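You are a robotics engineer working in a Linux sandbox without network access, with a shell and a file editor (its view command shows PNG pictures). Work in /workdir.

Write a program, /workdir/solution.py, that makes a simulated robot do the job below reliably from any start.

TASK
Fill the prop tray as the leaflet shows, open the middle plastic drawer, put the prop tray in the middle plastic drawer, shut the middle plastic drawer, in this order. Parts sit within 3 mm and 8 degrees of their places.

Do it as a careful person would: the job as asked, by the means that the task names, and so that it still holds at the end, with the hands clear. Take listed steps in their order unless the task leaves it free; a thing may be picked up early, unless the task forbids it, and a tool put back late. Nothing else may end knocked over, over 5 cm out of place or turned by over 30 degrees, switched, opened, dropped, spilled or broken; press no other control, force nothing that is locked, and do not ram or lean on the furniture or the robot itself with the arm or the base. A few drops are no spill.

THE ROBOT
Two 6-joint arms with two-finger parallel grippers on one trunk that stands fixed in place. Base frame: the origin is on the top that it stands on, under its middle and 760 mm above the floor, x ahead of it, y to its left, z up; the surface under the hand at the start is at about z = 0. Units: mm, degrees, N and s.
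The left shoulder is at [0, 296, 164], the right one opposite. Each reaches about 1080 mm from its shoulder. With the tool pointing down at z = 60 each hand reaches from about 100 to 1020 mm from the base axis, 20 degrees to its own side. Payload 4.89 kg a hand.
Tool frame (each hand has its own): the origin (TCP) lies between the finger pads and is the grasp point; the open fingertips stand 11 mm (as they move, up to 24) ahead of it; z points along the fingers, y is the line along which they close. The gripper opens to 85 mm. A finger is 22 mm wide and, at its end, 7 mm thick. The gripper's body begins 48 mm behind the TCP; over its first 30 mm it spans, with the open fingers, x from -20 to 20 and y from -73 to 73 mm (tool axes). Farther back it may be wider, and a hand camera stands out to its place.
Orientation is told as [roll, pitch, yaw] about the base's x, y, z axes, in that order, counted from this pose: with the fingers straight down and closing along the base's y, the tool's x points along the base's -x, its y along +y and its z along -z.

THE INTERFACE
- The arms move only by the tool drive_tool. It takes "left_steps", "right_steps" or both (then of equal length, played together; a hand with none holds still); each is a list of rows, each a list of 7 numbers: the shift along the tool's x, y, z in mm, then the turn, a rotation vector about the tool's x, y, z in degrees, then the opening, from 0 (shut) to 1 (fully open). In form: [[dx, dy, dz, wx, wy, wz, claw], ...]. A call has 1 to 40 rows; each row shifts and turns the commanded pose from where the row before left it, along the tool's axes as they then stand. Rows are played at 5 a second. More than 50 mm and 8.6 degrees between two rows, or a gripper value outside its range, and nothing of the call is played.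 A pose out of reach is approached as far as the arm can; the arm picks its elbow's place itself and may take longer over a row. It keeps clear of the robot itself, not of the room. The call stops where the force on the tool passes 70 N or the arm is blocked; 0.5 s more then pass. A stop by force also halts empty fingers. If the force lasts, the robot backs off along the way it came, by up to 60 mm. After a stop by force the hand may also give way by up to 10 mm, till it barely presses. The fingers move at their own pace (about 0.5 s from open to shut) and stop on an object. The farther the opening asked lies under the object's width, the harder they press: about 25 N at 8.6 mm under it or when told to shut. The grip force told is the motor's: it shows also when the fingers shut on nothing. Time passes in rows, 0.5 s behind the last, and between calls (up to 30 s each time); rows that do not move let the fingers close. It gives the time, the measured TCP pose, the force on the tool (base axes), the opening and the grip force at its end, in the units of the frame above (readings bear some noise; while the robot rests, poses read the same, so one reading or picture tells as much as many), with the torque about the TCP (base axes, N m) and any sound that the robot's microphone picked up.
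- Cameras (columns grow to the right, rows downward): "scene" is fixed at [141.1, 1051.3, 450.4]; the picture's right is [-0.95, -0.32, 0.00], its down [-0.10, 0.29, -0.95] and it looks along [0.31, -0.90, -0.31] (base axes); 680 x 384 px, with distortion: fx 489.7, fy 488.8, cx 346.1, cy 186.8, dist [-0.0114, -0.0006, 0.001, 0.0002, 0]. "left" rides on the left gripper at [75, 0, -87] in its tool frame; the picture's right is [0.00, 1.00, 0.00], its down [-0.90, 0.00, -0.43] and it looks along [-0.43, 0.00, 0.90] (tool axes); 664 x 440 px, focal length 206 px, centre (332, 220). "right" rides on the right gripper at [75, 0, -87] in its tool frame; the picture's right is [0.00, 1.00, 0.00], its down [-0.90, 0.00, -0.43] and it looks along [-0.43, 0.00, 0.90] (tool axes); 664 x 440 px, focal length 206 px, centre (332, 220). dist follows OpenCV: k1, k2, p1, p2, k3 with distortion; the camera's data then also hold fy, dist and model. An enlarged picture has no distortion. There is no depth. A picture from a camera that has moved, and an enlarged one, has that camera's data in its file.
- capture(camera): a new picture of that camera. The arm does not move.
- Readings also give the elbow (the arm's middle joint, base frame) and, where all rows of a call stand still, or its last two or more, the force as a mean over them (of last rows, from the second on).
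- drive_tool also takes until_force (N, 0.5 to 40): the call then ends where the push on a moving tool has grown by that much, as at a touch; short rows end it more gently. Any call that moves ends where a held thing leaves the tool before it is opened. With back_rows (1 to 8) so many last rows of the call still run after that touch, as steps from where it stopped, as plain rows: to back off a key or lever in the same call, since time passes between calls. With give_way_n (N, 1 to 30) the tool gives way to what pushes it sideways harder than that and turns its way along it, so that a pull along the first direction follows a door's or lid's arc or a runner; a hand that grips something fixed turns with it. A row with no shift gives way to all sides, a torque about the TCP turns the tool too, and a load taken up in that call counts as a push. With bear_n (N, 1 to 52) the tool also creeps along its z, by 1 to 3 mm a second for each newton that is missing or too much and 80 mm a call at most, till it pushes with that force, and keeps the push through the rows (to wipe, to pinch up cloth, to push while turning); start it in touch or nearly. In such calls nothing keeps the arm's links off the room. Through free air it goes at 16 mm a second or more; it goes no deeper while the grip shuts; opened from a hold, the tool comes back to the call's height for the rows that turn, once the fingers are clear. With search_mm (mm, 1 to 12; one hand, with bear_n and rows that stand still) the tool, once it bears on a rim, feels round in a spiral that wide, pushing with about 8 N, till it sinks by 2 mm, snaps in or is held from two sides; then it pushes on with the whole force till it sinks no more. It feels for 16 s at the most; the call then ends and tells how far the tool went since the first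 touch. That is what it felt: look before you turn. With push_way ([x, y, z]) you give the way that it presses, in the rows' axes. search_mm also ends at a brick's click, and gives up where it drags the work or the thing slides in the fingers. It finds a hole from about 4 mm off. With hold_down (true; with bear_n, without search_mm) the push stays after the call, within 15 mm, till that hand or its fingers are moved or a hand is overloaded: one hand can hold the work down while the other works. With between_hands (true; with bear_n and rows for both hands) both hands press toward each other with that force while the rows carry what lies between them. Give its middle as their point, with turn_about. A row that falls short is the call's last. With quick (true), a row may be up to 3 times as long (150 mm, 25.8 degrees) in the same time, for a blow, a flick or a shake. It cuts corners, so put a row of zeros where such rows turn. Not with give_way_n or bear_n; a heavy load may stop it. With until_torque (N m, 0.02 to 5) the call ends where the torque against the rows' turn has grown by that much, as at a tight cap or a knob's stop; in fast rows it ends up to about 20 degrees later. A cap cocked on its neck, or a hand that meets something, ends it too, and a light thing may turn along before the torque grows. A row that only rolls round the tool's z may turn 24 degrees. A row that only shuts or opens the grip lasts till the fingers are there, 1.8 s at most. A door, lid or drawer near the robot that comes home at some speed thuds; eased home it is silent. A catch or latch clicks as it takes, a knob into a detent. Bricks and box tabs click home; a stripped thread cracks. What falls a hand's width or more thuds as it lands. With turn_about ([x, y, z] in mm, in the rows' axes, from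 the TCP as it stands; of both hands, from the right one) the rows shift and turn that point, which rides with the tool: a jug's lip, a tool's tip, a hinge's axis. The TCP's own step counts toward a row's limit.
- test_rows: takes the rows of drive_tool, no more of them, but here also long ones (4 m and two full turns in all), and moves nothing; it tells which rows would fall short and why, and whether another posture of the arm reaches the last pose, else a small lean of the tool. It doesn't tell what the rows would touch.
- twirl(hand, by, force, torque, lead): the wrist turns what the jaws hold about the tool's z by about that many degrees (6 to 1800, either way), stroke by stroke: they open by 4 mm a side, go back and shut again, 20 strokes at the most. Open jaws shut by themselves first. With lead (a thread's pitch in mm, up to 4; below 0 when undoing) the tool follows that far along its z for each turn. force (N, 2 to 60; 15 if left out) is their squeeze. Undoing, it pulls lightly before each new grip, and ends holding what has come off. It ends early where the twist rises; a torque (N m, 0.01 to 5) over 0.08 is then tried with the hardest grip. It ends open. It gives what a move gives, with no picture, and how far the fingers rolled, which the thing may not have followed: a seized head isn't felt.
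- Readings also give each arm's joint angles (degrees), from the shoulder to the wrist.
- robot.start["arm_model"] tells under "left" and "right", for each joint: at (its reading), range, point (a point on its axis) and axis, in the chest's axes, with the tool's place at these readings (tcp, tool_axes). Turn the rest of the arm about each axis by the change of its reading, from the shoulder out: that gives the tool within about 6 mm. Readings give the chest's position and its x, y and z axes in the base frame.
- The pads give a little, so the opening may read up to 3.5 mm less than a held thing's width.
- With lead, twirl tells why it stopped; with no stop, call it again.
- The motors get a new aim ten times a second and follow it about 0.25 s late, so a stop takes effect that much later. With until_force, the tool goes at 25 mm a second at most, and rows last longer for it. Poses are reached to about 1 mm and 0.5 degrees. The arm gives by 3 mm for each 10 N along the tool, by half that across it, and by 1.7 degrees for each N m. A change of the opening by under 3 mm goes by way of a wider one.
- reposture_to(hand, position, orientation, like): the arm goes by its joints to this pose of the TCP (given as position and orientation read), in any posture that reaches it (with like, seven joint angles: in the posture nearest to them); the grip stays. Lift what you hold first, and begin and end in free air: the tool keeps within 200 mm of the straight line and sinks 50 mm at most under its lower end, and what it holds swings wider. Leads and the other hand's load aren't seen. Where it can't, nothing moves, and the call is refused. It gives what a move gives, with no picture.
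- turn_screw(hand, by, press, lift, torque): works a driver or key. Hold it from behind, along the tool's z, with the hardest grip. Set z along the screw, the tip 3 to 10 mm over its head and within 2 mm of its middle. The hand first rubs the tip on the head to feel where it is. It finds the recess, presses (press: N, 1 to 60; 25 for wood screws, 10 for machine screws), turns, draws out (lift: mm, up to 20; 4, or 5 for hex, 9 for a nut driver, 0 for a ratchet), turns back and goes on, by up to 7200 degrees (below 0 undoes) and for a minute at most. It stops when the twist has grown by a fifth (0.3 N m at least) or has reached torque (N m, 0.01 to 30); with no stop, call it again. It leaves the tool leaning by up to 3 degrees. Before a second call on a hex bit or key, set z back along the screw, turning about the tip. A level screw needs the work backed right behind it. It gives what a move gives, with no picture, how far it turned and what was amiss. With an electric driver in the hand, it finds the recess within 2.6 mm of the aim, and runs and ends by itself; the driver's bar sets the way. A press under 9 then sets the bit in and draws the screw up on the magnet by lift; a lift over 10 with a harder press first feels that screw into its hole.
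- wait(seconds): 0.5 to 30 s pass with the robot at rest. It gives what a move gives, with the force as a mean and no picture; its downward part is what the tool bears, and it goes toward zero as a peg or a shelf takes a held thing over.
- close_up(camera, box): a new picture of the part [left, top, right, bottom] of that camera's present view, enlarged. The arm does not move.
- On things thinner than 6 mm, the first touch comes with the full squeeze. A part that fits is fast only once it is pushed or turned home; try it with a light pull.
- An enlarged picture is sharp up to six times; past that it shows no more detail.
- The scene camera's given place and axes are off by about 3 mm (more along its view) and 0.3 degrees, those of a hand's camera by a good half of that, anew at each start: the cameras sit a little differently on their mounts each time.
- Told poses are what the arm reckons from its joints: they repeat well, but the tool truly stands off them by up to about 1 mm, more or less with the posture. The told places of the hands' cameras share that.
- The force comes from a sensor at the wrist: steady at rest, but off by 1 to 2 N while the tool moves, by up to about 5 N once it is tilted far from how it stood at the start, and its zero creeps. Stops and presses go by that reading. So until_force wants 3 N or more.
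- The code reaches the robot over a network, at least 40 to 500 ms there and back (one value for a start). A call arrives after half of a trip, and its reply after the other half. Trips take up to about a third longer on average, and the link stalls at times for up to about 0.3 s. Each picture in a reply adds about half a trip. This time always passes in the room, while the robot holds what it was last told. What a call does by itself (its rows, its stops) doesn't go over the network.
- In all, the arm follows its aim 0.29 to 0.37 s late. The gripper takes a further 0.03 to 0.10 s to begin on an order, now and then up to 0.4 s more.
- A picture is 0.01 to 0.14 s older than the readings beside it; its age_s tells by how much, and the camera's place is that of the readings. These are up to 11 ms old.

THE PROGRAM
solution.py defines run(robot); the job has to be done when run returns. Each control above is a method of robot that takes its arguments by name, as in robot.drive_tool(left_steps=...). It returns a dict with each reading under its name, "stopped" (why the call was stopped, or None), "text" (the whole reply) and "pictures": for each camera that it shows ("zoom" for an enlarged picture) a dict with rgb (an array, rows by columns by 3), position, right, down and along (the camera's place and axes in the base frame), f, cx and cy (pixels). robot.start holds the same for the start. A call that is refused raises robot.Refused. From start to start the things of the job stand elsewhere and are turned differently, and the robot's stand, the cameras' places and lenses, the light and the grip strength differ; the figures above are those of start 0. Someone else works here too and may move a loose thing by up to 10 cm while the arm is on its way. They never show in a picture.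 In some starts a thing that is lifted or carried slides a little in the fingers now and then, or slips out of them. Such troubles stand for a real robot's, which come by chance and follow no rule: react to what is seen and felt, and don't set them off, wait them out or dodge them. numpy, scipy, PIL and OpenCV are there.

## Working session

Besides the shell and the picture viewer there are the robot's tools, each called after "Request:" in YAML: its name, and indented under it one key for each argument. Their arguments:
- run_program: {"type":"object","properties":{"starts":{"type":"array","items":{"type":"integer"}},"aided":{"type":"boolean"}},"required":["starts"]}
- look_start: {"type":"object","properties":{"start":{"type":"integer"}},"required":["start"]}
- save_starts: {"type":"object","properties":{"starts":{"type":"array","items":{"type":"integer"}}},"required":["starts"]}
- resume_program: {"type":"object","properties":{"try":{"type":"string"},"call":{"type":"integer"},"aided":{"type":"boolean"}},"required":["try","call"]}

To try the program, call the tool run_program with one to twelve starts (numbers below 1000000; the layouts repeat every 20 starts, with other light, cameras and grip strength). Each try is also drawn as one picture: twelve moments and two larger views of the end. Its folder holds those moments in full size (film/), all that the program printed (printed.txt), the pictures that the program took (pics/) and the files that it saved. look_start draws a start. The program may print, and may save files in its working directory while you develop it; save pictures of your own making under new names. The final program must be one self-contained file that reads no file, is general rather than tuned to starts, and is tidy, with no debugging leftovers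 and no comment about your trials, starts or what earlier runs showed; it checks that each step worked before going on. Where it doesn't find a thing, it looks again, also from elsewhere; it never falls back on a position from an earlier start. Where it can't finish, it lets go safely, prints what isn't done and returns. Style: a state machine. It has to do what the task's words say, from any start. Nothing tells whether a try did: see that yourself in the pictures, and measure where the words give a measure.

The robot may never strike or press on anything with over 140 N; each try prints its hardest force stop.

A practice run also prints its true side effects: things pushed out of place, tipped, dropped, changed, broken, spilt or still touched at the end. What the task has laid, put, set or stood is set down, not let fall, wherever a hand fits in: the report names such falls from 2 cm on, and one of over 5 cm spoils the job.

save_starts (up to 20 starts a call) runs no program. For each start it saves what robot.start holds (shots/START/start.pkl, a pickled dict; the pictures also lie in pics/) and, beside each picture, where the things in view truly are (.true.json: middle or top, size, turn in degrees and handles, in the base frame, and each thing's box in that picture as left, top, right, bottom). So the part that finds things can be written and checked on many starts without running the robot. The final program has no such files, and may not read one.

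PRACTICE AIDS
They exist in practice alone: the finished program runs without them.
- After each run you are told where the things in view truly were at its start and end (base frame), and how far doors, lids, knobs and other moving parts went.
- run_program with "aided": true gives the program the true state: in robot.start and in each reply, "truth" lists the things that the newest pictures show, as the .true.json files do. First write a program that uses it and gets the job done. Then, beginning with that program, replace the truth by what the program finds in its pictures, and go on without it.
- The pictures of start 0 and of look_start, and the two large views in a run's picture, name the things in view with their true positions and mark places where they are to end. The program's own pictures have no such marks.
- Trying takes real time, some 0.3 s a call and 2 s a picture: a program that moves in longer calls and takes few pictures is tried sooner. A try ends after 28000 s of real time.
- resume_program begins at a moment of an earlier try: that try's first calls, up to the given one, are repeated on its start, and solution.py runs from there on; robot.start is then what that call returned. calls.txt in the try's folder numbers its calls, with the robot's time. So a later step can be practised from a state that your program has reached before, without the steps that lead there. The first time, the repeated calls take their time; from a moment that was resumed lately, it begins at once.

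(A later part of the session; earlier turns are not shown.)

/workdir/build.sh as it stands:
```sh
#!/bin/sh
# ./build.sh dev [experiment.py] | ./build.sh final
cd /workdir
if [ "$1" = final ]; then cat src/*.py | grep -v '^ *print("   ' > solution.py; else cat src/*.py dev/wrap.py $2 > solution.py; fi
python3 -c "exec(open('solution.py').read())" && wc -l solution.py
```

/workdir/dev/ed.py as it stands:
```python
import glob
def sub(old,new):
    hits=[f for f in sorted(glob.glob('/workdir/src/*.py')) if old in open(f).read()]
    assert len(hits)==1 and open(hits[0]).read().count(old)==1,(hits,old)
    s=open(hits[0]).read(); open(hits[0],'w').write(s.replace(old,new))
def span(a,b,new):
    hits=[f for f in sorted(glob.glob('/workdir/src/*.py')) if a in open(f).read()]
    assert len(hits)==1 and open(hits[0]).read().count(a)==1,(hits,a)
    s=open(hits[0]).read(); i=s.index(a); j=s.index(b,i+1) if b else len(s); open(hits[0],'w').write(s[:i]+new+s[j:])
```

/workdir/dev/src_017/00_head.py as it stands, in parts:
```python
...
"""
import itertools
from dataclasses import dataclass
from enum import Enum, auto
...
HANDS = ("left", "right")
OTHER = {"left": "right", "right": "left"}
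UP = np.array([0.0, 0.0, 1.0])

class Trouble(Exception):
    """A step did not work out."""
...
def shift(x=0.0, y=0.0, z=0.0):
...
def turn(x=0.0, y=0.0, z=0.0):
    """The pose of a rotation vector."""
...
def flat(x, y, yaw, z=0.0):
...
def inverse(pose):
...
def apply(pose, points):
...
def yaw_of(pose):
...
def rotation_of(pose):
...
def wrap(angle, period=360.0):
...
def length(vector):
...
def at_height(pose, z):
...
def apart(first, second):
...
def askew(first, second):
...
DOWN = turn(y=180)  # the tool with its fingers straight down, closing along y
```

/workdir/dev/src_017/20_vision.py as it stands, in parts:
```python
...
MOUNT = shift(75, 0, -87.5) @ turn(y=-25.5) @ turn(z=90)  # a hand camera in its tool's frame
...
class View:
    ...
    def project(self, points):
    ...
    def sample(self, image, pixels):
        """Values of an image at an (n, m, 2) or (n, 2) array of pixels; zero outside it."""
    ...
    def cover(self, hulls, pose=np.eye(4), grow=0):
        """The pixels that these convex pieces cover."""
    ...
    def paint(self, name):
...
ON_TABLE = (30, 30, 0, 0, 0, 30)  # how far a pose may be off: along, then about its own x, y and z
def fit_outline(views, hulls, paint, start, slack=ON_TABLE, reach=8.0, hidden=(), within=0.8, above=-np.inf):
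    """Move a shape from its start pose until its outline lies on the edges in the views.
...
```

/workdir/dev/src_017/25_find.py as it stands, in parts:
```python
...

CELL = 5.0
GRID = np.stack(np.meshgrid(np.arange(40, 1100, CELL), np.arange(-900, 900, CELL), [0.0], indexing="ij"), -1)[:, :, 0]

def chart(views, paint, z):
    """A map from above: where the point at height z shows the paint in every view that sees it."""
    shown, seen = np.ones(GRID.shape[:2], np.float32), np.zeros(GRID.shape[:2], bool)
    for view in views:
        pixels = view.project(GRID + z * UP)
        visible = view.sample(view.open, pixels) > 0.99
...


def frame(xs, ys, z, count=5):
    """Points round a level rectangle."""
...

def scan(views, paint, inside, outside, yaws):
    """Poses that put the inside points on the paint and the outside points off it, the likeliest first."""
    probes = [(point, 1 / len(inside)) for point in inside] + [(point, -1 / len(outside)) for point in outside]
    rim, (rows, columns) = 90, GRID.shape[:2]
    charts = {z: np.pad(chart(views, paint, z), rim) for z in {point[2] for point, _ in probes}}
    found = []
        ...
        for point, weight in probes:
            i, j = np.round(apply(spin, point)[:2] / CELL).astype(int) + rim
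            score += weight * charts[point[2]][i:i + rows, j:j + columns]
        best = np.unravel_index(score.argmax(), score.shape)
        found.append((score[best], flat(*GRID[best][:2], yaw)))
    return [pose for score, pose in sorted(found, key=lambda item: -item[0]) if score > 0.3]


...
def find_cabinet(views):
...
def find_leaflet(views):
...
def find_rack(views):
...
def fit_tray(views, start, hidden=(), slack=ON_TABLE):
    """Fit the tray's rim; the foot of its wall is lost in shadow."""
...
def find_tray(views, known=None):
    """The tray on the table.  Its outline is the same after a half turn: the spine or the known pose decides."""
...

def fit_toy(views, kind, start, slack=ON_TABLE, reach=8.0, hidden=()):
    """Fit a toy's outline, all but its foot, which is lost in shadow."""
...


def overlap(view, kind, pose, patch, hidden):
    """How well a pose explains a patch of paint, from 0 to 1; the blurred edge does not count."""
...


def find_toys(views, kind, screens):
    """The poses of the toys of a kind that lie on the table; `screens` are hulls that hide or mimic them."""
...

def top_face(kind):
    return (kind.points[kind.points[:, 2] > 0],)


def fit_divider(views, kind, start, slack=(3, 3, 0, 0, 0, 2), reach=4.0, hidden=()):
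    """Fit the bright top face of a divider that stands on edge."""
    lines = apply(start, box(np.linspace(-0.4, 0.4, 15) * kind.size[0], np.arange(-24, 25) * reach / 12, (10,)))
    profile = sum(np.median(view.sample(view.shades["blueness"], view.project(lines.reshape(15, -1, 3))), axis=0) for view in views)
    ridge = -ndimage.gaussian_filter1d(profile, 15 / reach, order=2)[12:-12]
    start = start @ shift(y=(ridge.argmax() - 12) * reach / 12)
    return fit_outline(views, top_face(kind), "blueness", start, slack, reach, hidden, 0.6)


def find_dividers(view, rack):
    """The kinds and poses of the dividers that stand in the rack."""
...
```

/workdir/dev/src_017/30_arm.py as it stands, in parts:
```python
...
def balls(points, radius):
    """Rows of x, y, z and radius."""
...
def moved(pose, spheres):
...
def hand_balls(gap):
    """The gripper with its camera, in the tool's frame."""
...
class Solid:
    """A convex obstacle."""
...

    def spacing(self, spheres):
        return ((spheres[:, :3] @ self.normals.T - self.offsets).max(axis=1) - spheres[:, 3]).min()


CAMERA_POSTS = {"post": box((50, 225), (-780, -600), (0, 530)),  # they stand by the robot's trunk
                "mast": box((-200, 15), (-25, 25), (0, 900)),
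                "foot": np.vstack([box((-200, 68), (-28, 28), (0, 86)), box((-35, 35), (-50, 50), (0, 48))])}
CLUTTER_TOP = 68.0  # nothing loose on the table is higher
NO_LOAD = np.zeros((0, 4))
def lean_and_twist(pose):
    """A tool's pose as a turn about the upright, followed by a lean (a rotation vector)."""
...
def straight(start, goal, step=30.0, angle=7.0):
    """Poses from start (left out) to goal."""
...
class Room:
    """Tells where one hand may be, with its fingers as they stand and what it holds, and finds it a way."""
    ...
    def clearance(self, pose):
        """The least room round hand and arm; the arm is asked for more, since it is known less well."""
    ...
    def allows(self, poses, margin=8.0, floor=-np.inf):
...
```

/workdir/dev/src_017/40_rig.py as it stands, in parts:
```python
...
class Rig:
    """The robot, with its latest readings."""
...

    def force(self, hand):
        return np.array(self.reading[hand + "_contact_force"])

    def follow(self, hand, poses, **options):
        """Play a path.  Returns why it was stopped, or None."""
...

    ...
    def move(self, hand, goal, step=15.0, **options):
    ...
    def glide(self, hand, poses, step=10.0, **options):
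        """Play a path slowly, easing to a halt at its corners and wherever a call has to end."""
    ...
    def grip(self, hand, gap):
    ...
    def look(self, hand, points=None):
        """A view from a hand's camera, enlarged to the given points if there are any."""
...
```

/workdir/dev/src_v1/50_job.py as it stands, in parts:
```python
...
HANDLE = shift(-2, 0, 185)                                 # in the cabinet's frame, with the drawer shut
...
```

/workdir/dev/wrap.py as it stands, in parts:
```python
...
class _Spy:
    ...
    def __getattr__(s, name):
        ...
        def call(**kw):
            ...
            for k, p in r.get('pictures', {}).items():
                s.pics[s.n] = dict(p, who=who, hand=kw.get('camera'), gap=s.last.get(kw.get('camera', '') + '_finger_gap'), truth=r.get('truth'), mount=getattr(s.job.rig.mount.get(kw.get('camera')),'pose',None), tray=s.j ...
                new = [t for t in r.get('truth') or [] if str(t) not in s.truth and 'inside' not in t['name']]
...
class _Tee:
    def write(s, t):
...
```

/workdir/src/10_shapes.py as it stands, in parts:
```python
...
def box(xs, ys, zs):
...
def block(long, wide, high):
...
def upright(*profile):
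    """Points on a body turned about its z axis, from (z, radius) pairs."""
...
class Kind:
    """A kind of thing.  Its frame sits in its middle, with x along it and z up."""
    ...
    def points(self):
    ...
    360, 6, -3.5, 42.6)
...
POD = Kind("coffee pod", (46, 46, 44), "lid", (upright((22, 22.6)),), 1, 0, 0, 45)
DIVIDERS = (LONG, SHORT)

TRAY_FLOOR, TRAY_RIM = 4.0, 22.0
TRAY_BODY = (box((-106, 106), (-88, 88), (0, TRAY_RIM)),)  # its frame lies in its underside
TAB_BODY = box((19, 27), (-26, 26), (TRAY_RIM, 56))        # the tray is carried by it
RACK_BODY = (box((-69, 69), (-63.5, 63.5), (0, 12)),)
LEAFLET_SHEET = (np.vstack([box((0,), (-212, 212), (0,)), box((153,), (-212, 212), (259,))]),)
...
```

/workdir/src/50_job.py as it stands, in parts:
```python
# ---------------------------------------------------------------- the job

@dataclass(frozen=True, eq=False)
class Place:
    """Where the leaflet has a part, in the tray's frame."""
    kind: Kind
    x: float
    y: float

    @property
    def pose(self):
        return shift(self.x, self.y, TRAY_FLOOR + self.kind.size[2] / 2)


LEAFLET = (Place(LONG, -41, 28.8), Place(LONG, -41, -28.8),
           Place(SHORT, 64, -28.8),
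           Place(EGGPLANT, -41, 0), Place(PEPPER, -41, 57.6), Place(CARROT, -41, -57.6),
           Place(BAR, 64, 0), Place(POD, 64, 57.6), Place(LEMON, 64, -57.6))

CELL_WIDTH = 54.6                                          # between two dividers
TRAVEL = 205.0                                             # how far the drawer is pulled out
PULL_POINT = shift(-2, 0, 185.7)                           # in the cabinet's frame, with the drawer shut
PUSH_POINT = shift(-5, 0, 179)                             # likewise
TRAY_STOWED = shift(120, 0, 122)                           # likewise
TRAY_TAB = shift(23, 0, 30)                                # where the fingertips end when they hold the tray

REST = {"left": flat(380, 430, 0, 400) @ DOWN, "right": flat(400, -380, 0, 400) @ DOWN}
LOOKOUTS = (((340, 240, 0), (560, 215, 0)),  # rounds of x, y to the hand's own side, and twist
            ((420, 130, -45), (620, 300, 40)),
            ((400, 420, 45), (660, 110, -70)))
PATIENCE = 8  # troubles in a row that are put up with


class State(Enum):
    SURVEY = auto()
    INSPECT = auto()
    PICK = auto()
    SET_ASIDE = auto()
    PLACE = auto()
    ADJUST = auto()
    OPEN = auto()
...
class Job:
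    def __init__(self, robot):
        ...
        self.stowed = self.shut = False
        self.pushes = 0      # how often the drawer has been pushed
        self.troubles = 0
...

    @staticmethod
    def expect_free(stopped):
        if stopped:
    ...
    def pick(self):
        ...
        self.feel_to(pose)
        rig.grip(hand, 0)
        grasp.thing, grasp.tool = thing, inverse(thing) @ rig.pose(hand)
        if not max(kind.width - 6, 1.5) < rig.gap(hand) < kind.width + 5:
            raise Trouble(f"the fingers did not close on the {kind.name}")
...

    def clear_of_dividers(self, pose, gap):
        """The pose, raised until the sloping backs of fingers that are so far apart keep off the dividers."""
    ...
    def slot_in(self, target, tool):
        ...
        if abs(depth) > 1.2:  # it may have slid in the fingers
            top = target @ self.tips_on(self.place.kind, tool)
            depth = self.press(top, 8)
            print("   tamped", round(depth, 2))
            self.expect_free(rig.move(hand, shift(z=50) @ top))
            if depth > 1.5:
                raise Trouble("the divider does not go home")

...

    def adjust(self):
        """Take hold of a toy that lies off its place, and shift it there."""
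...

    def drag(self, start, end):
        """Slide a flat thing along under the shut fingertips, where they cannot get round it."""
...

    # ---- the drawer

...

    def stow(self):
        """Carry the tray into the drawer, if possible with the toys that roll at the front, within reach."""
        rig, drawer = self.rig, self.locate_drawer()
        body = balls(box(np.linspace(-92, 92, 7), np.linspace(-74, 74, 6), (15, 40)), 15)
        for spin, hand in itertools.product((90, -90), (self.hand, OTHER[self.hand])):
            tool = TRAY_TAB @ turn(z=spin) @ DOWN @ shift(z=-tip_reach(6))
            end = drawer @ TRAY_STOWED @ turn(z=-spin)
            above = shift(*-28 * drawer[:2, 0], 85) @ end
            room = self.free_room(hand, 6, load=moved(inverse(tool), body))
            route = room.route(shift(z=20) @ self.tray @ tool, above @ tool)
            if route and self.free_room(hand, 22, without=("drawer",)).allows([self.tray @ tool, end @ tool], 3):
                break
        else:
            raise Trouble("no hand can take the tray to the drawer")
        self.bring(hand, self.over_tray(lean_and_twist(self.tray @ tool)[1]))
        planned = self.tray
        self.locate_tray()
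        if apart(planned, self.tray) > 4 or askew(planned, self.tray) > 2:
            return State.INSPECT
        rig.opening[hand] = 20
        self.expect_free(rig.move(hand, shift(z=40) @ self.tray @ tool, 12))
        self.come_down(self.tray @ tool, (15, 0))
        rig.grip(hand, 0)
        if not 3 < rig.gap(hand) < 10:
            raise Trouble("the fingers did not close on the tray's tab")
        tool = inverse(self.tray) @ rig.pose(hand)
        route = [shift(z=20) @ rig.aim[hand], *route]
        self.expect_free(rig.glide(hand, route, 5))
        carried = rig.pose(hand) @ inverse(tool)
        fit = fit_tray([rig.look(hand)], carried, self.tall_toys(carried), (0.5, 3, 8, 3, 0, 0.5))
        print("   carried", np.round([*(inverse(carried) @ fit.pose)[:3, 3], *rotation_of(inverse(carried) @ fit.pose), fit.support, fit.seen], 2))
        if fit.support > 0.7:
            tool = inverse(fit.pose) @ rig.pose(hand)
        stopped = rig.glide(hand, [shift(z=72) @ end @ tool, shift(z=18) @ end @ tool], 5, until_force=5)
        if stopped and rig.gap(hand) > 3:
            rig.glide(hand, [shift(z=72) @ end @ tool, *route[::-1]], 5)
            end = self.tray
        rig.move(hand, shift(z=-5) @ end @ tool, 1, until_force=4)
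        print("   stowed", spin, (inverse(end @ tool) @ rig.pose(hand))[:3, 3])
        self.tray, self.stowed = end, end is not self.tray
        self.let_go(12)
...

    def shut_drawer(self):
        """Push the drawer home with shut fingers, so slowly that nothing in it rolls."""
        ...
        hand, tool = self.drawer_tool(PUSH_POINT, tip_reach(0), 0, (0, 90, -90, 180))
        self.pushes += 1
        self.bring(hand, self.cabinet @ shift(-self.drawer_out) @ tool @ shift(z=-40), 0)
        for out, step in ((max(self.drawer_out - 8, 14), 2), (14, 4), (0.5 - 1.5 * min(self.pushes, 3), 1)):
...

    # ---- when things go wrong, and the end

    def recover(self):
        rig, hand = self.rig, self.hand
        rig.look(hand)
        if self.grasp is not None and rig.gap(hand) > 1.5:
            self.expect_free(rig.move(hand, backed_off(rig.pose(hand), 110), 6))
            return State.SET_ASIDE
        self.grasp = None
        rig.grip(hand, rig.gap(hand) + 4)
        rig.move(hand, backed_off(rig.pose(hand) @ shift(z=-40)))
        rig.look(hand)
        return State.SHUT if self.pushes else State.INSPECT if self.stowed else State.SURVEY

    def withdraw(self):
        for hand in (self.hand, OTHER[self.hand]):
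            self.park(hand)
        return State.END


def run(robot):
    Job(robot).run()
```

View /workdir/v/a.png

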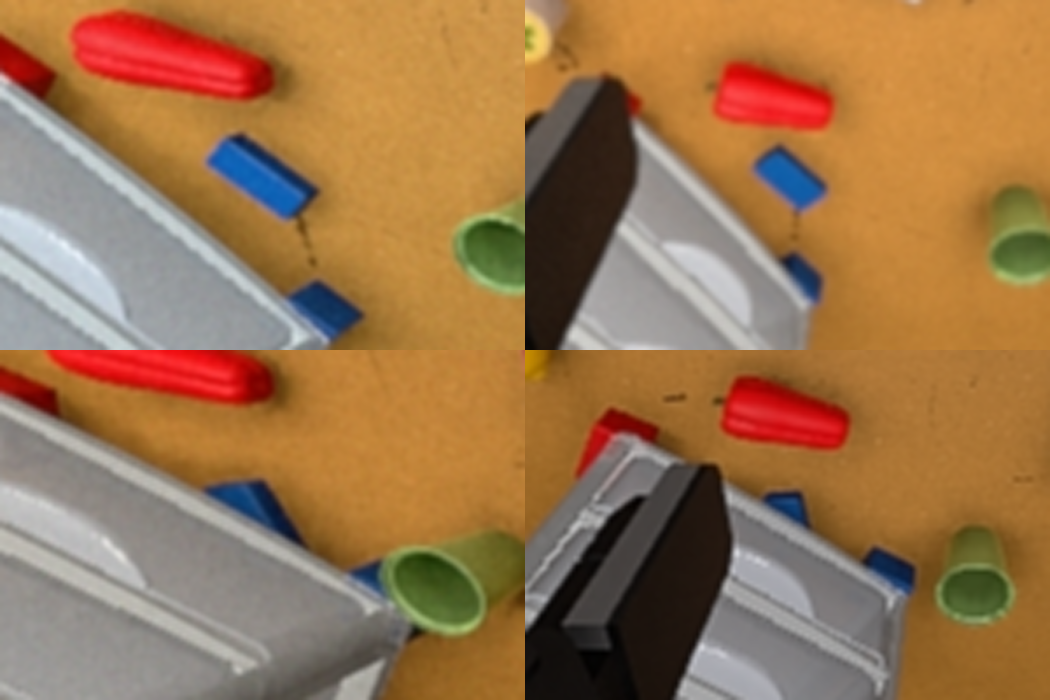

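```bash
cd /workdir && cp -r src dev/src_018 && python3 - <<'E'
exec(open('dev/ed.py').read())
sub('''DIVIDERS = (LONG, SHORT)
''','''DIVIDERS = (LONG, SHORT)
TOPPLED = {kind: Kind(kind.name, (kind.size[0], 20, 3), "white", (block(kind.size[0], 20, 3),), 180, 0, -1, 20)
           for kind in DIVIDERS}  # dividers that lie on their side
STRIPS = (*DIVIDERS, *TOPPLED.values())
''')
sub('''RACK_BODY = (''','''TRAY_WALLS = (*(box((x - 1.5, x + 1.5), (-88, 88), (0, TRAY_RIM)) for x in (-104.5, 23, 104.5)),
              *(box((x, 106), (y - 1.5, y + 1.5), (0, TRAY_RIM)) for x, y in ((-106, -86.5), (23, 28.8), (-106, 86.5))))
RACK_BODY = (''')
# --- finding
sub('''def chart(views, paint, z):''','''def chart(views, paint, z, grid):''')
sub('''np.ones(GRID.shape[:2], np.float32), np.zeros(GRID.shape[:2], bool)''','''np.ones(grid.shape[:2], np.float32), np.zeros(grid.shape[:2], bool)''')
sub('view.project(GRID + z * UP)','view.project(grid + z * UP)')
span('CELL = 5.0','def chart','''def mesh(xs, ys):
    return box(xs, ys, (0,)).reshape(len(xs), len(ys), 3)


CELL = 5.0
GRID = mesh(np.arange(40, 1100, CELL), np.arange(-900, 900, CELL))  # the table top


''')
sub('def scan(views, paint, inside, outside, yaws):','def scan(views, paint, inside, outside, yaws, grid=GRID):')
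sub('rim, (rows, columns) = 90, GRID.shape[:2]','rim, cell, (rows, columns) = 90, length(grid[1, 0] - grid[0, 0]), grid.shape[:2]')
sub('chart(views, paint, z), rim)','chart(views, paint, z, grid), rim)')
sub('apply(spin, point)[:2] / CELL','apply(spin, point)[:2] / cell')
sub('flat(*GRID[best][:2], yaw)','flat(*grid[best][:2], yaw)')
span('def top_face(kind):','def fit_divider','')
span('def fit_toy(','def overlap','''def top_face(kind):
    return (kind.points[kind.points[:, 2] > 0],)


def fit_part(views, kind, start, slack=ON_TABLE, reach=8.0, hidden=()):
    """Fit a divider's bright top face, or a toy's outline but for its foot, which is lost in shadow."""
    if kind in STRIPS:
        return fit_outline(views, top_face(kind), "blueness", start, slack, reach, hidden, 0.6)
    if kind is POD:
        slack = (*slack[:5], 0)
    return fit_outline(views, kind.hulls, kind.paint, start, slack, reach, hidden, 1.2, 4 - kind.size[2] / 2)


''')
sub('''    """Fit the bright top face of a divider that stands on edge."""''','''    """Fit a divider that stands on edge, beginning at the brightest line near the start."""''')
sub('''    start = start @ shift(y=(ridge.argmax() - 12) * reach / 12)
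    return fit_outline(views, top_face(kind), "blueness", start, slack, reach, hidden, 0.6)''','''    return fit_part(views, kind, start @ shift(y=(ridge.argmax() - 12) * reach / 12), slack, reach, hidden)''')
import re
for f in glob.glob('src/*.py'):
    s=open(f).read(); open(f,'w').write(s.replace('fit_toy(','fit_part('))
open('src/25_find.py','a').write('''def find_stray(views, kind, spot, screens):
    """A part near a spot, on whatever it has come to rest and however it lies.  Returns its form and pose, or None."""
    grid, found = mesh(*(np.arange(at - 170, at + 170, 1.5) for at in spot[:2])), []
    for view in views:
        view.open &= ~view.cover(screens, grow=1)
    for form, floor in itertools.product({kind, TOPPLED.get(kind, kind)}, (0, TRAY_FLOOR, RACK_TOP, TRAY_RIM, 32)):
        face = top_face(form)[0] if form in STRIPS else form.points
        middle, (x, y, _) = floor + form.size[2] / 2, np.array(form.size) / 2
        z = middle + face[:, 2].mean()
        inside = box(np.linspace(3 - x, x - 3, 12), {-y // 2 + 1, 0, y // 2}, (z,))
        outside = frame((-x - 4, x + 4), (-y - 4, y + 4), z, 6)
        for pose in scan(views, form.paint, inside, outside, range(0, min(form.period, 180), 2), grid)[:3]:
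            for extra in range(0, form.period, 180):
                level = fit_part(views, form, pose @ flat(0, 0, extra, middle), reach=min(2 * y, 10))
                free = fit_part(views, form, level.pose, (30, 30, 10, 15 * (form in STRIPS), 10, 30), min(2 * y, 8))
                found += [(fit.support * min(1, fit.seen + 0.5) + bonus, form, fit.pose)
                          for fit, bonus in ((level, 0.06), (free, 0))]
    merit, form, pose = max(found, key=lambda item: item[0], default=(0, None, None))
    print("   stray", [(round(m, 2), f.size[2], *np.round(p[:3, 3], 1)) for m, f, p in sorted(found, key=lambda item: -item[0])[:1]])
    return (form, shift(z=max(0, form.size[2] / 2 - pose[2, 3])) @ pose) if merit > 0.6 else None


''')
sub('TRAY_FLOOR, TRAY_RIM = 4.0, 22.0','TRAY_FLOOR, TRAY_RIM, RACK_TOP = 4.0, 22.0, 12.0')
sub('(-63.5, 63.5), (0, 12)),)','(-63.5, 63.5), (0, RACK_TOP)),)')
sub('''    def spacing(self, spheres):
        return ((spheres[:, :3] @ self.normals.T - self.offsets).max(axis=1) - spheres[:, 3]).min()
''','''    def distances(self, points):
        return (points @ self.normals.T - self.offsets).max(axis=1)

    def spacing(self, spheres):
        return (self.distances(spheres[:, :3]) - spheres[:, 3]).min()


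def leeway(solids, spheres, poses):
    """The least room between any of the solids and these balls at any of the poses."""
    spheres = np.vstack([moved(pose, spheres) for pose in poses])
    return min(solid.spacing(spheres) for solid in solids)
''')
E
grep -n "troubles\|PATIENCE" src/*.py
```

```text
src/50_job.py:31:PATIENCE = 8  # troubles in a row that are put up with
src/50_job.py:108:        self.troubles = 0
src/50_job.py:121:                self.troubles += 1
src/50_job.py:122:                state = State.END if state is State.WITHDRAW else State.RECOVER if self.troubles < 4 else State.WITHDRAW
src/50_job.py:195:        lookouts = LOOKOUTS[0] + (LOOKOUTS[1 + self.surveys % 2] if self.troubles > 1 else ())
src/50_job.py:296:                self.troubles = 0
```

```bash
cd /workdir && cat > src/45_scene.py <<'E'
# ---------------------------------------------------------------- what is known of the table

@dataclass(frozen=True, eq=False)
class Place:
    """Where the leaflet has a part, in the tray's frame."""
    kind: Kind
    x: float
    y: float

    @property
    def pose(self):
        return shift(self.x, self.y, TRAY_FLOOR + self.kind.size[2] / 2)


LEAFLET = (Place(LONG, -41, 28.8), Place(LONG, -41, -28.8),
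           Place(SHORT, 64, -28.8),
           Place(EGGPLANT, -41, 0), Place(PEPPER, -41, 57.6), Place(CARROT, -41, -57.6),
           Place(BAR, 64, 0), Place(POD, 64, 57.6), Place(LEMON, 64, -57.6))


class Scene:
    """Where the things have been seen, and the room that they leave."""

    def __init__(self):
        self.views = []   # of the whole table
        self.cabinet = self.leaflet = self.rack = self.tray = None
        self.drawer_out = 0.0
        self.stock = {}   # kind: poses of the loose parts
        self.spares = []  # poses of the doubles that are left alone
        self.filled = {}  # place: how the part lies in it

    def furniture(self):
        """The tall obstacles, by name."""
        solids = {name: Solid(points) for name, points in CAMERA_POSTS.items()}
        if self.leaflet is not None:
            solids["leaflet"] = Solid(LEAFLET_STAND, self.leaflet)
        if self.cabinet is not None:
            drawer = self.cabinet @ shift(-self.drawer_out)
            solids.update(cabinet=Solid(CABINET_SHELL, self.cabinet), handle=Solid(HANDLE, drawer),
                          low_handle=Solid(LOW_HANDLE, self.cabinet), top_handle=Solid(TOP_HANDLE, self.cabinet))
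            if self.drawer_out > 5:
                solids["drawer"] = Solid(np.vstack([DRAWER_RIM, DRAWER_RIM - 66 * UP]), drawer)
        return solids

    def settled_parts(self):
        """Hulls of the parts in the tray and in the rack."""
        parts = [(place.kind, self.tray @ place.pose) for place in self.filled]
        parts += [(kind, pose) for kind in DIVIDERS for pose in self.stock.get(kind, [])]
        return [apply(pose, kind.points) for kind, pose in parts]

    def fittings(self):
        """The low obstacles whose shape is known: the tray and the rack, with what is in them."""
        return [Solid(*RACK_BODY, self.rack @ shift(z=-2)), *(Solid(hull) for hull in self.settled_parts()),
                *(Solid(wall, self.tray) for wall in (*TRAY_WALLS, TAB_BODY))]

    def screens(self):
        """Hulls of what hides or mimics the parts: the cabinet, the leaflet and the blocks under the cabinet."""
        blocks = [apply(self.cabinet, box((-8, 60), (side * 78, side * 160), (0, 30))) for side in (-1, 1)]
        return [apply(self.cabinet, CABINET_SHELL), apply(self.leaflet, LEAFLET_STAND), *blocks]

    def crowding(self, points, taken):
        """How many of these points may meet unknown things; `taken` is the hull of the part that is wanted."""
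        free = points[:, 2] > CLUTTER_TOP
        free |= (np.abs(apply(inverse(self.rack), points)[:, :2]) < (84, 78)).all(axis=1)
        free |= (np.abs(apply(inverse(self.tray), points)[:, :2]) < (124, 106)).all(axis=1)
        known = [(taken, -np.inf), (apply(self.rack, box((-72, 72), (-66, 66), (0, 33))), 35),
                 (apply(self.tray, box((-109, 109), (-91, 91), (0, 40))), 57)]
        for view in self.views:
            pixels = view.project(points)
            free |= view.sample(view.paint("table") & view.open, pixels) > 0.5
            for hull, top in known:
                polygon = cv2.convexHull(view.project(hull).astype(np.float32))
                free |= (points[:, 2] > top) & [cv2.pointPolygonTest(polygon, tuple(at), False) > 0 for at in pixels]
        return int(np.sum(~free))

    def free_spots(self, radius, near):
        """Points with bare table all round them, the nearest first."""
        bare = np.max([view.sample(view.paint("table") & view.open, view.project(GRID)) for view in self.views], axis=0)
        bare[(np.abs(apply(inverse(self.tray), GRID)[..., :2]) < (110, 92)).all(axis=2)] = 0
        space = ndimage.distance_transform_edt(bare > 0.5) * CELL
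        return sorted(GRID[::3, ::3][space[::3, ::3] > radius], key=lambda spot: length(spot - near))


E
python3 - <<'E'
s=open('src/50_job.py').read()
i=s.index('    # ---- the drawer'); j=s.index('    def stow(self)'); drawer=s[i:j]
i=s.index('    def shut_drawer'); j=s.index('    # ---- when things go wrong'); shut=s[i:j]
i=s.index('    def clear_of_dividers'); j=s.index('    # ---- the drawer'); mid=s[i:j]
import re
def sc(t): return re.sub(r'self\.(cabinet|drawer_out|tray|filled)\b',r'self.scene.\1',t)
new='''# ---------------------------------------------------------------- the job

CELL_WIDTH = 54.6                 # between two dividers
TRAVEL = 205.0                    # how far the drawer is pulled out
PULL_POINT = shift(-2, 0, 185.7)  # in the cabinet's frame, with the drawer shut
PUSH_POINT = shift(-5, 0, 179)    # likewise
TRAY_STOWED = shift(120, 0, 122)  # likewise
TRAY_TAB = shift(23, 0, 30)       # where the fingertips end when they hold the tray

REST = {"left": flat(380, 430, 0, 400) @ DOWN, "right": flat(400, -380, 0, 400) @ DOWN}
LOOKOUTS = (((340, 240, 0), (560, 215, 0)),  # rounds of x, y to the hand's own side, and twist
            ((420, 130, -45), (620, 300, 40)),
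            ((400, 420, 45), (660, 110, -70)))
PATIENCE = 60  # states that may pass without progress


class State(Enum):
    SURVEY = auto()
    INSPECT = auto()
    PICK = auto()
    PLACE = auto()
    ADJUST = auto()
    OPEN = auto()
    STOW = auto()
    SHUT = auto()
    RECOVER = auto()
    SEARCH = auto()
    SLIDE_CLEAR = auto()
    HAND_OVER = auto()
    SET_ASIDE = auto()
    WITHDRAW = auto()
    END = auto()


@dataclass
class Grasp:
    hand: str
    kind: Kind
    thing: np.ndarray     # the thing's pose before it is taken
    tool: np.ndarray      # the tool's pose in the thing's frame
    width: float          # the thing's width between the fingers
    gap: float            # their opening on the way in
    direct: bool = False  # whether the thing can go to its place in this grasp

    @property
    def load(self):
        """The thing as balls in the tool's frame."""
        radius = max(self.kind.size[1:]) / 2
        reach = max(self.kind.size[0] / 2 - radius + 5, 0)
        return moved(inverse(self.tool), balls(box(np.linspace(-reach, reach, 5), (0,), (0,)), radius))


def bounds(kind, pose, margin):
    return apply(pose, block(*(np.array(kind.size) + 2 * margin)))


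def nearest_turn(kind, pose, like):
    """Of the poses in which a thing looks the same, the one that is turned most like another."""
    return pose @ turn(z=round(yaw_of(inverse(pose) @ like) / kind.period) * kind.period)


def width_across(kind, spin):
    return kind.size[0] if spin % 180 == 90 else kind.width


def tool_on(kind, spin, slide=0.0, pitch=0.0, roll=0.0, higher=0.0):
    """A tool's pose in the frame of the thing that it holds."""
    return (shift(kind.grip_x + slide, 0, higher) @ turn(z=spin) @ turn(x=roll) @ turn(y=pitch) @ DOWN
            @ shift(z=-kind.grip_z - tip_reach(width_across(kind, spin))))


def tips_on(kind, tool):
    """The tool at the height at which its shut fingertips lie on top of the thing."""
    return at_height(tool, kind.size[2] / 2 + tip_reach(0))


def holds_on(kind):
    """The ways to hold a thing, the plainest first: pitch, roll, spin, slide along it and extra height."""
    if kind in STRIPS:
        end = kind.size[0] / 2 - 11
        slides = (20, -20, end, -end) if kind is TOPPLED[SHORT] else (0, end / 2, -end / 2, end, -end)
        return itertools.product((0,), (0,), (0, 180), slides, (0,))
    return itertools.product((0, -20, 20, -35, 35, -50, 50), (0, -15, 15, -30, 30),
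                             range(0, 360, {POD: 30, BAR: 90}.get(kind, 180)),
                             (0, -16, 16) if kind is BAR else (0,), (0,) if kind is BAR else (0, 6))


def backed_off(pose, height=100.0):
    """The pose on the tool's own axis from which it comes in."""
    return pose @ shift(z=min((height - pose[2, 3]) / min(pose[2, 2], -0.3), 0))


def finger_skin(gap):
    """Points on the outside of the fingers and their links, in the tool's frame."""
    half, tip = gap / 2, tip_reach(gap)
    side = np.vstack([box((-12, 0, 12), (half + 3, half + 9), (tip,)), box((-11, 11), (half + 15,), (tip - 9, tip - 26)),
                      box((-14, 0, 14), (half + 22, half + 34), (tip - 41,)), box((-12, 12), (half + 40,), (tip - 54,))])
    return np.vstack([side, side * (1, -1, 1)])


class Job:
    """The state machine.  Each state is a method that returns the next state, or raises Trouble."""

    def __init__(self, robot):
        self.rig, self.scene = Rig(robot), Scene()
        self.hand = "right"  # the hand at work
        self.place = None    # the place that is being filled
        self.grasp = None    # how its part is held
        self.lost = {}       # kind: the spot near which a part has gone astray
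        self.stray = None    # the form and pose of such a part, once it is found
        self.missed = []     # tool poses at which a grasp has failed
        self.nudges = dict.fromkeys(LEAFLET, 0)
        self.visits = dict.fromkeys(State, 0)  # since the last progress
        self.stowed = self.shut = False

    def run(self, state=State.SURVEY):
        steps = {State.SURVEY: self.survey, State.INSPECT: self.inspect, State.PICK: self.pick,
                 State.PLACE: self.put_in_place, State.ADJUST: self.adjust, State.OPEN: self.open_drawer,
                 State.STOW: self.stow, State.SHUT: self.shut_drawer, State.RECOVER: self.recover,
                 State.SEARCH: self.search, State.SLIDE_CLEAR: self.slide_clear, State.HAND_OVER: self.hand_over,
                 State.SET_ASIDE: self.set_aside, State.WITHDRAW: self.withdraw}
        progress = 0
        while state is not State.END:
            if len(self.scene.filled) + self.stowed > progress:
                progress, self.visits = len(self.scene.filled) + self.stowed, dict.fromkeys(State, 0)
            if sum(self.visits.values()) > PATIENCE:
                state = State.WITHDRAW
            self.visits[state] += 1
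            print("   state", state.name)
            try:
                state = steps[state]()
            except (Trouble, self.rig.robot.Refused) as trouble:
                print(f"{state.name}: {trouble}")
                state = State.END if state is State.WITHDRAW else State.RECOVER
        self.report()

    def report(self):
        filled = self.scene.filled
        undone = [f"the {place.kind.name} is not in its place" for place in LEAFLET
                  if place not in filled or length(filled[place][:2, 3]) > 3 or abs(yaw_of(filled[place])) > 8]
        if not self.stowed:
            undone.append("the tray is not in the drawer")
        if self.scene.drawer_out and not self.shut:
            undone.append("the drawer is not shut")
        print("Not done: " + "; ".join(undone) if undone else "The job is done.")

    # ---- moving about

    def room(self, hand, gap=None, load=NO_LOAD, without=(), other_at=None):
        rig, other = self.rig, OTHER[hand]
        pose = rig.pose(other) if other_at is None else other_at
        posture = rig.arms[other].posture(pose)
        other_arm = np.vstack([moved(pose, hand_balls(rig.gap(other))), posture[0] if posture else NO_LOAD])
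        solids = [solid for name, solid in self.scene.furniture().items() if name not in without]
        return Room(rig.arms[hand], other_arm, solids, rig.gap(hand) if gap is None else gap, load)

    def free_room(self, hand, gap, **options):
        """The room that a hand has once the other one rests."""
        return self.room(hand, gap, other_at=REST[OTHER[hand]], **options)

    def can_bring(self, hand, goal, gap=FULL_GAP):
        return self.free_room(hand, gap).route(self.rig.pose(hand), goal) is not None

    def travel(self, hand, goal, load=NO_LOAD):
        floor = 340.0 if self.scene.cabinet is None or self.scene.leaflet is None else CLUTTER_TOP
        path = self.room(hand, load=load).route(self.rig.aim[hand], goal, floor)
        if path is None:
            raise Trouble(f"no way for the {hand} hand")
        self.expect_free(self.rig.follow(hand, path))

    def park(self, hand):
        if apart(self.rig.pose(hand), REST[hand]) > 10:
            self.travel(hand, REST[hand])

    def bring(self, hand, goal, gap=FULL_GAP):
        """Take an empty hand to a pose, with the other one out of its way."""
        self.park(OTHER[hand])
        self.hand = hand
        if self.rig.opening[hand] != gap:
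            self.rig.grip(hand, gap)
        self.travel(hand, goal)

    def hover(self, points, twists):
        """Bring a camera over the first point that there is room for, with the TCP at that height."""
        for point, hand, twist in itertools.product(points, (self.hand, OTHER[self.hand]), twists):
            pose = shift(*point) @ turn(z=twist) @ shift(MOUNT[0, 3]) @ DOWN
            if self.free_room(hand, FULL_GAP).allows([pose]) and self.can_bring(hand, pose):
                return self.bring(hand, pose)
        raise Trouble("no camera can be brought to look")

    @staticmethod
    def expect_free(stopped):
        if stopped:
            raise Trouble(stopped)

    def expect_held(self):
        if not self.rig.holds(self.hand):
            raise Trouble(f"the {self.grasp.kind.name} has slipped out")

    def feel_to(self, goal, step=5.0, force=5.0):
        """Move in a straight line where nothing should be in the way."""
        self.expect_free(self.rig.move(self.hand, goal, step, until_force=force))

    def come_down(self, pose, heights):
        """Go down to a pose in stages: each makes up for what the arm lagged behind in the one before."""
        for height in heights:
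            self.feel_to(shift(z=height) @ pose)

    def touch_down(self, pose, force=3.0):
        """Lower the fingertips until they press on something.  Returns how far over the pose they meet it."""
        rig, hand = self.rig, self.hand
        if not (rig.move(hand, shift(z=4) @ pose, 5, until_force=max(force, 5))
                or rig.move(hand, shift(z=-4 - force / 2) @ pose, 0.6, until_force=force)):
            raise Trouble("nothing is felt under the fingertips")
        return (rig.pose(hand) - pose)[2, 3]

    def set_down(self, pose):
        """Lower what is held the last bit, until it rests; ease the grip, let go and draw back."""
        rig, hand = self.rig, self.hand
        if rig.move(hand, shift(z=0.3) @ pose, 1.2, until_force=3):
            rig.move(hand, shift(z=0.8) @ rig.aim[hand])
        print("   set", (rig.pose(hand) - pose)[:3, 3])
        if rig.opening[hand] < rig.gap(hand) - 8:
            rig.grip(hand, rig.gap(hand) - 3.5)
        self.let_go(3.3)

    def let_go(self, wider):
        rig, hand = self.rig, self.hand
        rig.grip(hand, max(rig.gap(hand) + wider, 12))
        self.grasp = None
        self.expect_free(rig.move(hand, rig.aim[hand] @ shift(z=-50), 7))

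    def drag(self, start, end):
        """Slide a flat thing along under the shut fingertips, where they cannot get round it."""
        rig, hand = self.rig, self.hand
        self.bring(hand, start @ shift(z=-60), 0)
        if self.touch_down(start) > 4:
            raise Trouble("something is in the way of the fingertips")
        rig.move(hand, at_height(end, rig.aim[hand][2, 3] - 1), 1 + apart(start, end) / 25, until_force=12)
        self.expect_free(rig.move(hand, shift(z=6) @ rig.aim[hand], 2))
        self.expect_free(rig.move(hand, rig.aim[hand] @ shift(z=-55)))

    # ---- looking round

    def survey(self):
        """Look over the whole table; where that has not helped, also from elsewhere."""
        scene, rounds, views = self.scene, self.visits[State.SURVEY], []
        for hand in sorted(HANDS, key=lambda hand: abs(self.rig.pose(hand)[1, 3])):
            self.park(hand)
        for hand, (x, y, twist) in itertools.product(HANDS, LOOKOUTS[0] + LOOKOUTS[1 + rounds % 2] * (rounds > 1)):
            self.bring(hand, flat(x, SIDE[hand] * y, SIDE[hand] * twist, 400) @ DOWN)
            views.append(self.rig.look(hand))
        scene.views = views
        if scene.cabinet is None or scene.leaflet is None:
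            scene.cabinet, scene.leaflet = find_cabinet(views), find_leaflet(views)
            if scene.cabinet is None or scene.leaflet is None:
                raise Trouble("the cabinet or the leaflet is not to be seen")
            scene.cabinet = find_cabinet([*views, self.look_down_front()])
        rack, tray = find_rack(views), find_tray(views, scene.tray if scene.filled else None)
        if rack is None or tray is None or scene.cabinet is None:
            raise Trouble("the rack, the tray or the cabinet is not to be seen")
        scene.rack, scene.tray = rack, tray
        wanted = {place.kind for place in LEAFLET if place not in scene.filled}
        screens = [*scene.screens(), apply(tray, box((-106, 106), (-88, 88), (0, 45)))]
        scene.stock = {kind: find_toys(views, kind, screens) for kind in wanted if kind not in DIVIDERS}
        if wanted.intersection(DIVIDERS):
            self.hover([rack[:3, 3] + 300 * UP], (0, 45, -45))
            found = find_dividers(self.rig.look(self.hand, apply(rack, box((-75, 75), (-70, 70), (0, 35)))), rack)
            scene.stock.update({kind: [pose for other, pose in found if other is kind] for kind in DIVIDERS})
        return State.INSPECT

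    def look_down_front(self):
        self.hover(apply(self.scene.cabinet, [(HANDLE[:, 0].min(), 0, 375)]),
                   yaw_of(self.scene.cabinet) + np.array([0, 30, -30, 60, -60, 180]))
        return self.rig.look(self.hand)

    def locate_cabinet(self):
        scene = self.scene
        drawer = apply(scene.cabinet, box((-scene.drawer_out, 20), (-122, 122), (184,)))
        fit = fit_outline([self.look_down_front()], CABINET_BODY, "white", scene.cabinet, reach=25,
                          hidden=[drawer] if scene.drawer_out > 15 else [])
        print("   cabinet", np.round([*(inverse(scene.cabinet) @ fit.pose)[:2, 3], yaw_of(inverse(scene.cabinet) @ fit.pose), fit.support], 2))
        if fit.support < 0.45:
            raise Trouble("the cabinet is not made out")
        scene.cabinet = fit.pose

    def over_tray(self, twist):
        """The tool's pose from which its camera sees the whole rim."""
        return shift(*self.scene.tray[:3, 3]) @ turn(z=twist) @ shift(45, 0, 160) @ DOWN

    def tall_toys(self, tray):
        return [apply(tray @ place.pose, 1.1 * place.kind.points)
                for place in (*self.scene.filled, self.place) if place.kind.size[2] > 35]

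    def locate_tray(self, hidden=()):
        """Look at the tray from over it, and follow it if it has been moved."""
        scene = self.scene
        for _ in range(3):
            view = self.rig.look(self.hand, apply(scene.tray, box((-115, 115), (-97, 97), (0, 30))))
            fit = fit_tray([view], scene.tray, [*hidden, *self.tall_toys(scene.tray), apply(scene.cabinet, TOP_HANDLE)])
            print("   tray", np.round([*(inverse(scene.tray) @ fit.pose)[:2, 3], yaw_of(inverse(scene.tray) @ fit.pose), fit.support, fit.seen], 2))
            if fit.support > 0.55:
                scene.tray = fit.pose
                return view
            found = None if self.stowed else find_tray([self.rig.look(self.hand)], scene.tray)
            if found is None:
                break
            scene.tray = found
            self.travel(self.hand, self.over_tray(lean_and_twist(self.rig.pose(self.hand))[1]))
        raise Trouble("the tray is not where it was")

    def go_over_tray(self):
        twist = yaw_of(self.scene.cabinet) if self.stowed else lean_and_twist(self.rig.pose(self.hand))[1]
        for hand, extra in itertools.product((self.hand, OTHER[self.hand]), (0, 180, 90, -90)):
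            if self.can_bring(hand, self.over_tray(twist + extra)):
                return self.bring(hand, self.over_tray(twist + extra))
        raise Trouble("no camera can be brought over the tray")

    def inspect(self):
        """See how the parts lie in the tray, and choose what to do next."""
        scene = self.scene
        if scene.filled:
            self.go_over_tray()
            view = self.locate_tray()
            for place in list(scene.filled):
                target = scene.tray @ place.pose
                if place.kind in DIVIDERS:
                    fit = fit_divider([view], place.kind, target, slack=(0.5, 3, 0, 0, 0, 2))
                else:
                    fit = fit_part([view], place.kind, target, reach=12,
                                   hidden=[apply(scene.tray, TAB_BODY), apply(scene.cabinet, TOP_HANDLE)])
                miss = inverse(target) @ fit.pose
                print("   sits", place.kind.name, np.round([*miss[:2, 3], yaw_of(miss), fit.support], 2))
                if fit.support > 0.45 and (place.kind not in DIVIDERS or length(miss[:2, 3]) < 2):
                    scene.filled[place] = miss
                elif not self.stowed and (place.kind not in DIVIDERS or place is self.place):
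                    del scene.filled[place]
                    self.lost[place.kind] = target[:3, 3]
        for self.place in LEAFLET:
            if self.place not in scene.filled:
                return State.SEARCH if self.place.kind in self.lost else State.PICK
            miss, nudges = scene.filled[self.place], self.nudges[self.place]
            allowed = 2.6 if scene.drawer_out or nudges > 2 else 1.8
            movable = self.place.kind not in DIVIDERS and nudges < 6 and not (
                self.stowed and (inverse(scene.cabinet) @ scene.tray @ self.place.pose)[0, 3] > -70)
            if movable and (length(miss[:2, 3]) > allowed or abs(yaw_of(miss)) > 2.5 * allowed):
                return State.ADJUST
        return State.SHUT if self.stowed else State.STOW if scene.drawer_out > TRAVEL - 10 else State.OPEN

    # ---- filling the tray

    def placings(self, room, tool):
        """The poses in the tray's frame in which a part that is held so can be put in its place."""
        poses = [self.place.pose @ turn(z=extra) for extra in range(0, 360, max(self.place.kind.period, 30))]
        ends = [(pose, self.scene.tray @ pose @ tool) for pose in poses if abs((pose @ tool)[0, 0]) > 0.95]
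        return [pose for pose, end in ends if room.allows([end, backed_off(end)], 0)]

    def way_to_tray(self, grasp, start):
        """The shortest route over the tray with a part, and its pose in the tray; None if there is none."""
        room = self.free_room(grasp.hand, grasp.width, load=grasp.load)
        for extra in (0, 30, -30):
            ways = [(room.route(start, self.over_tray(lean_and_twist(self.scene.tray @ pose @ grasp.tool)[1] + extra)),
                     pose) for pose in self.placings(room, grasp.tool)]
            if any(route for route, _ in ways):
                return min((way for way in ways if way[0]), key=lambda way: len(way[0]))
        return None

    def grasps(self, kind, thing):
        """Ways to take a thing, each with its cost."""
        room_for = functools.cache(self.free_room)
        fittings = [solid for solid in self.scene.fittings() if solid.distances(thing[None, :3, 3])[0] > 0]
        taken = apply(thing, 1.1 * kind.points)
        for (pitch, roll, spin, slide, higher), play in itertools.product(holds_on(kind), (20, 10, 6)):
            tool, width = tool_on(kind, spin, slide, pitch, roll, higher), width_across(kind, spin)
            pose, gap = thing @ tool, width + play
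            hands = [hand for hand in HANDS if room_for(hand, gap).allows([pose], 5, 0)
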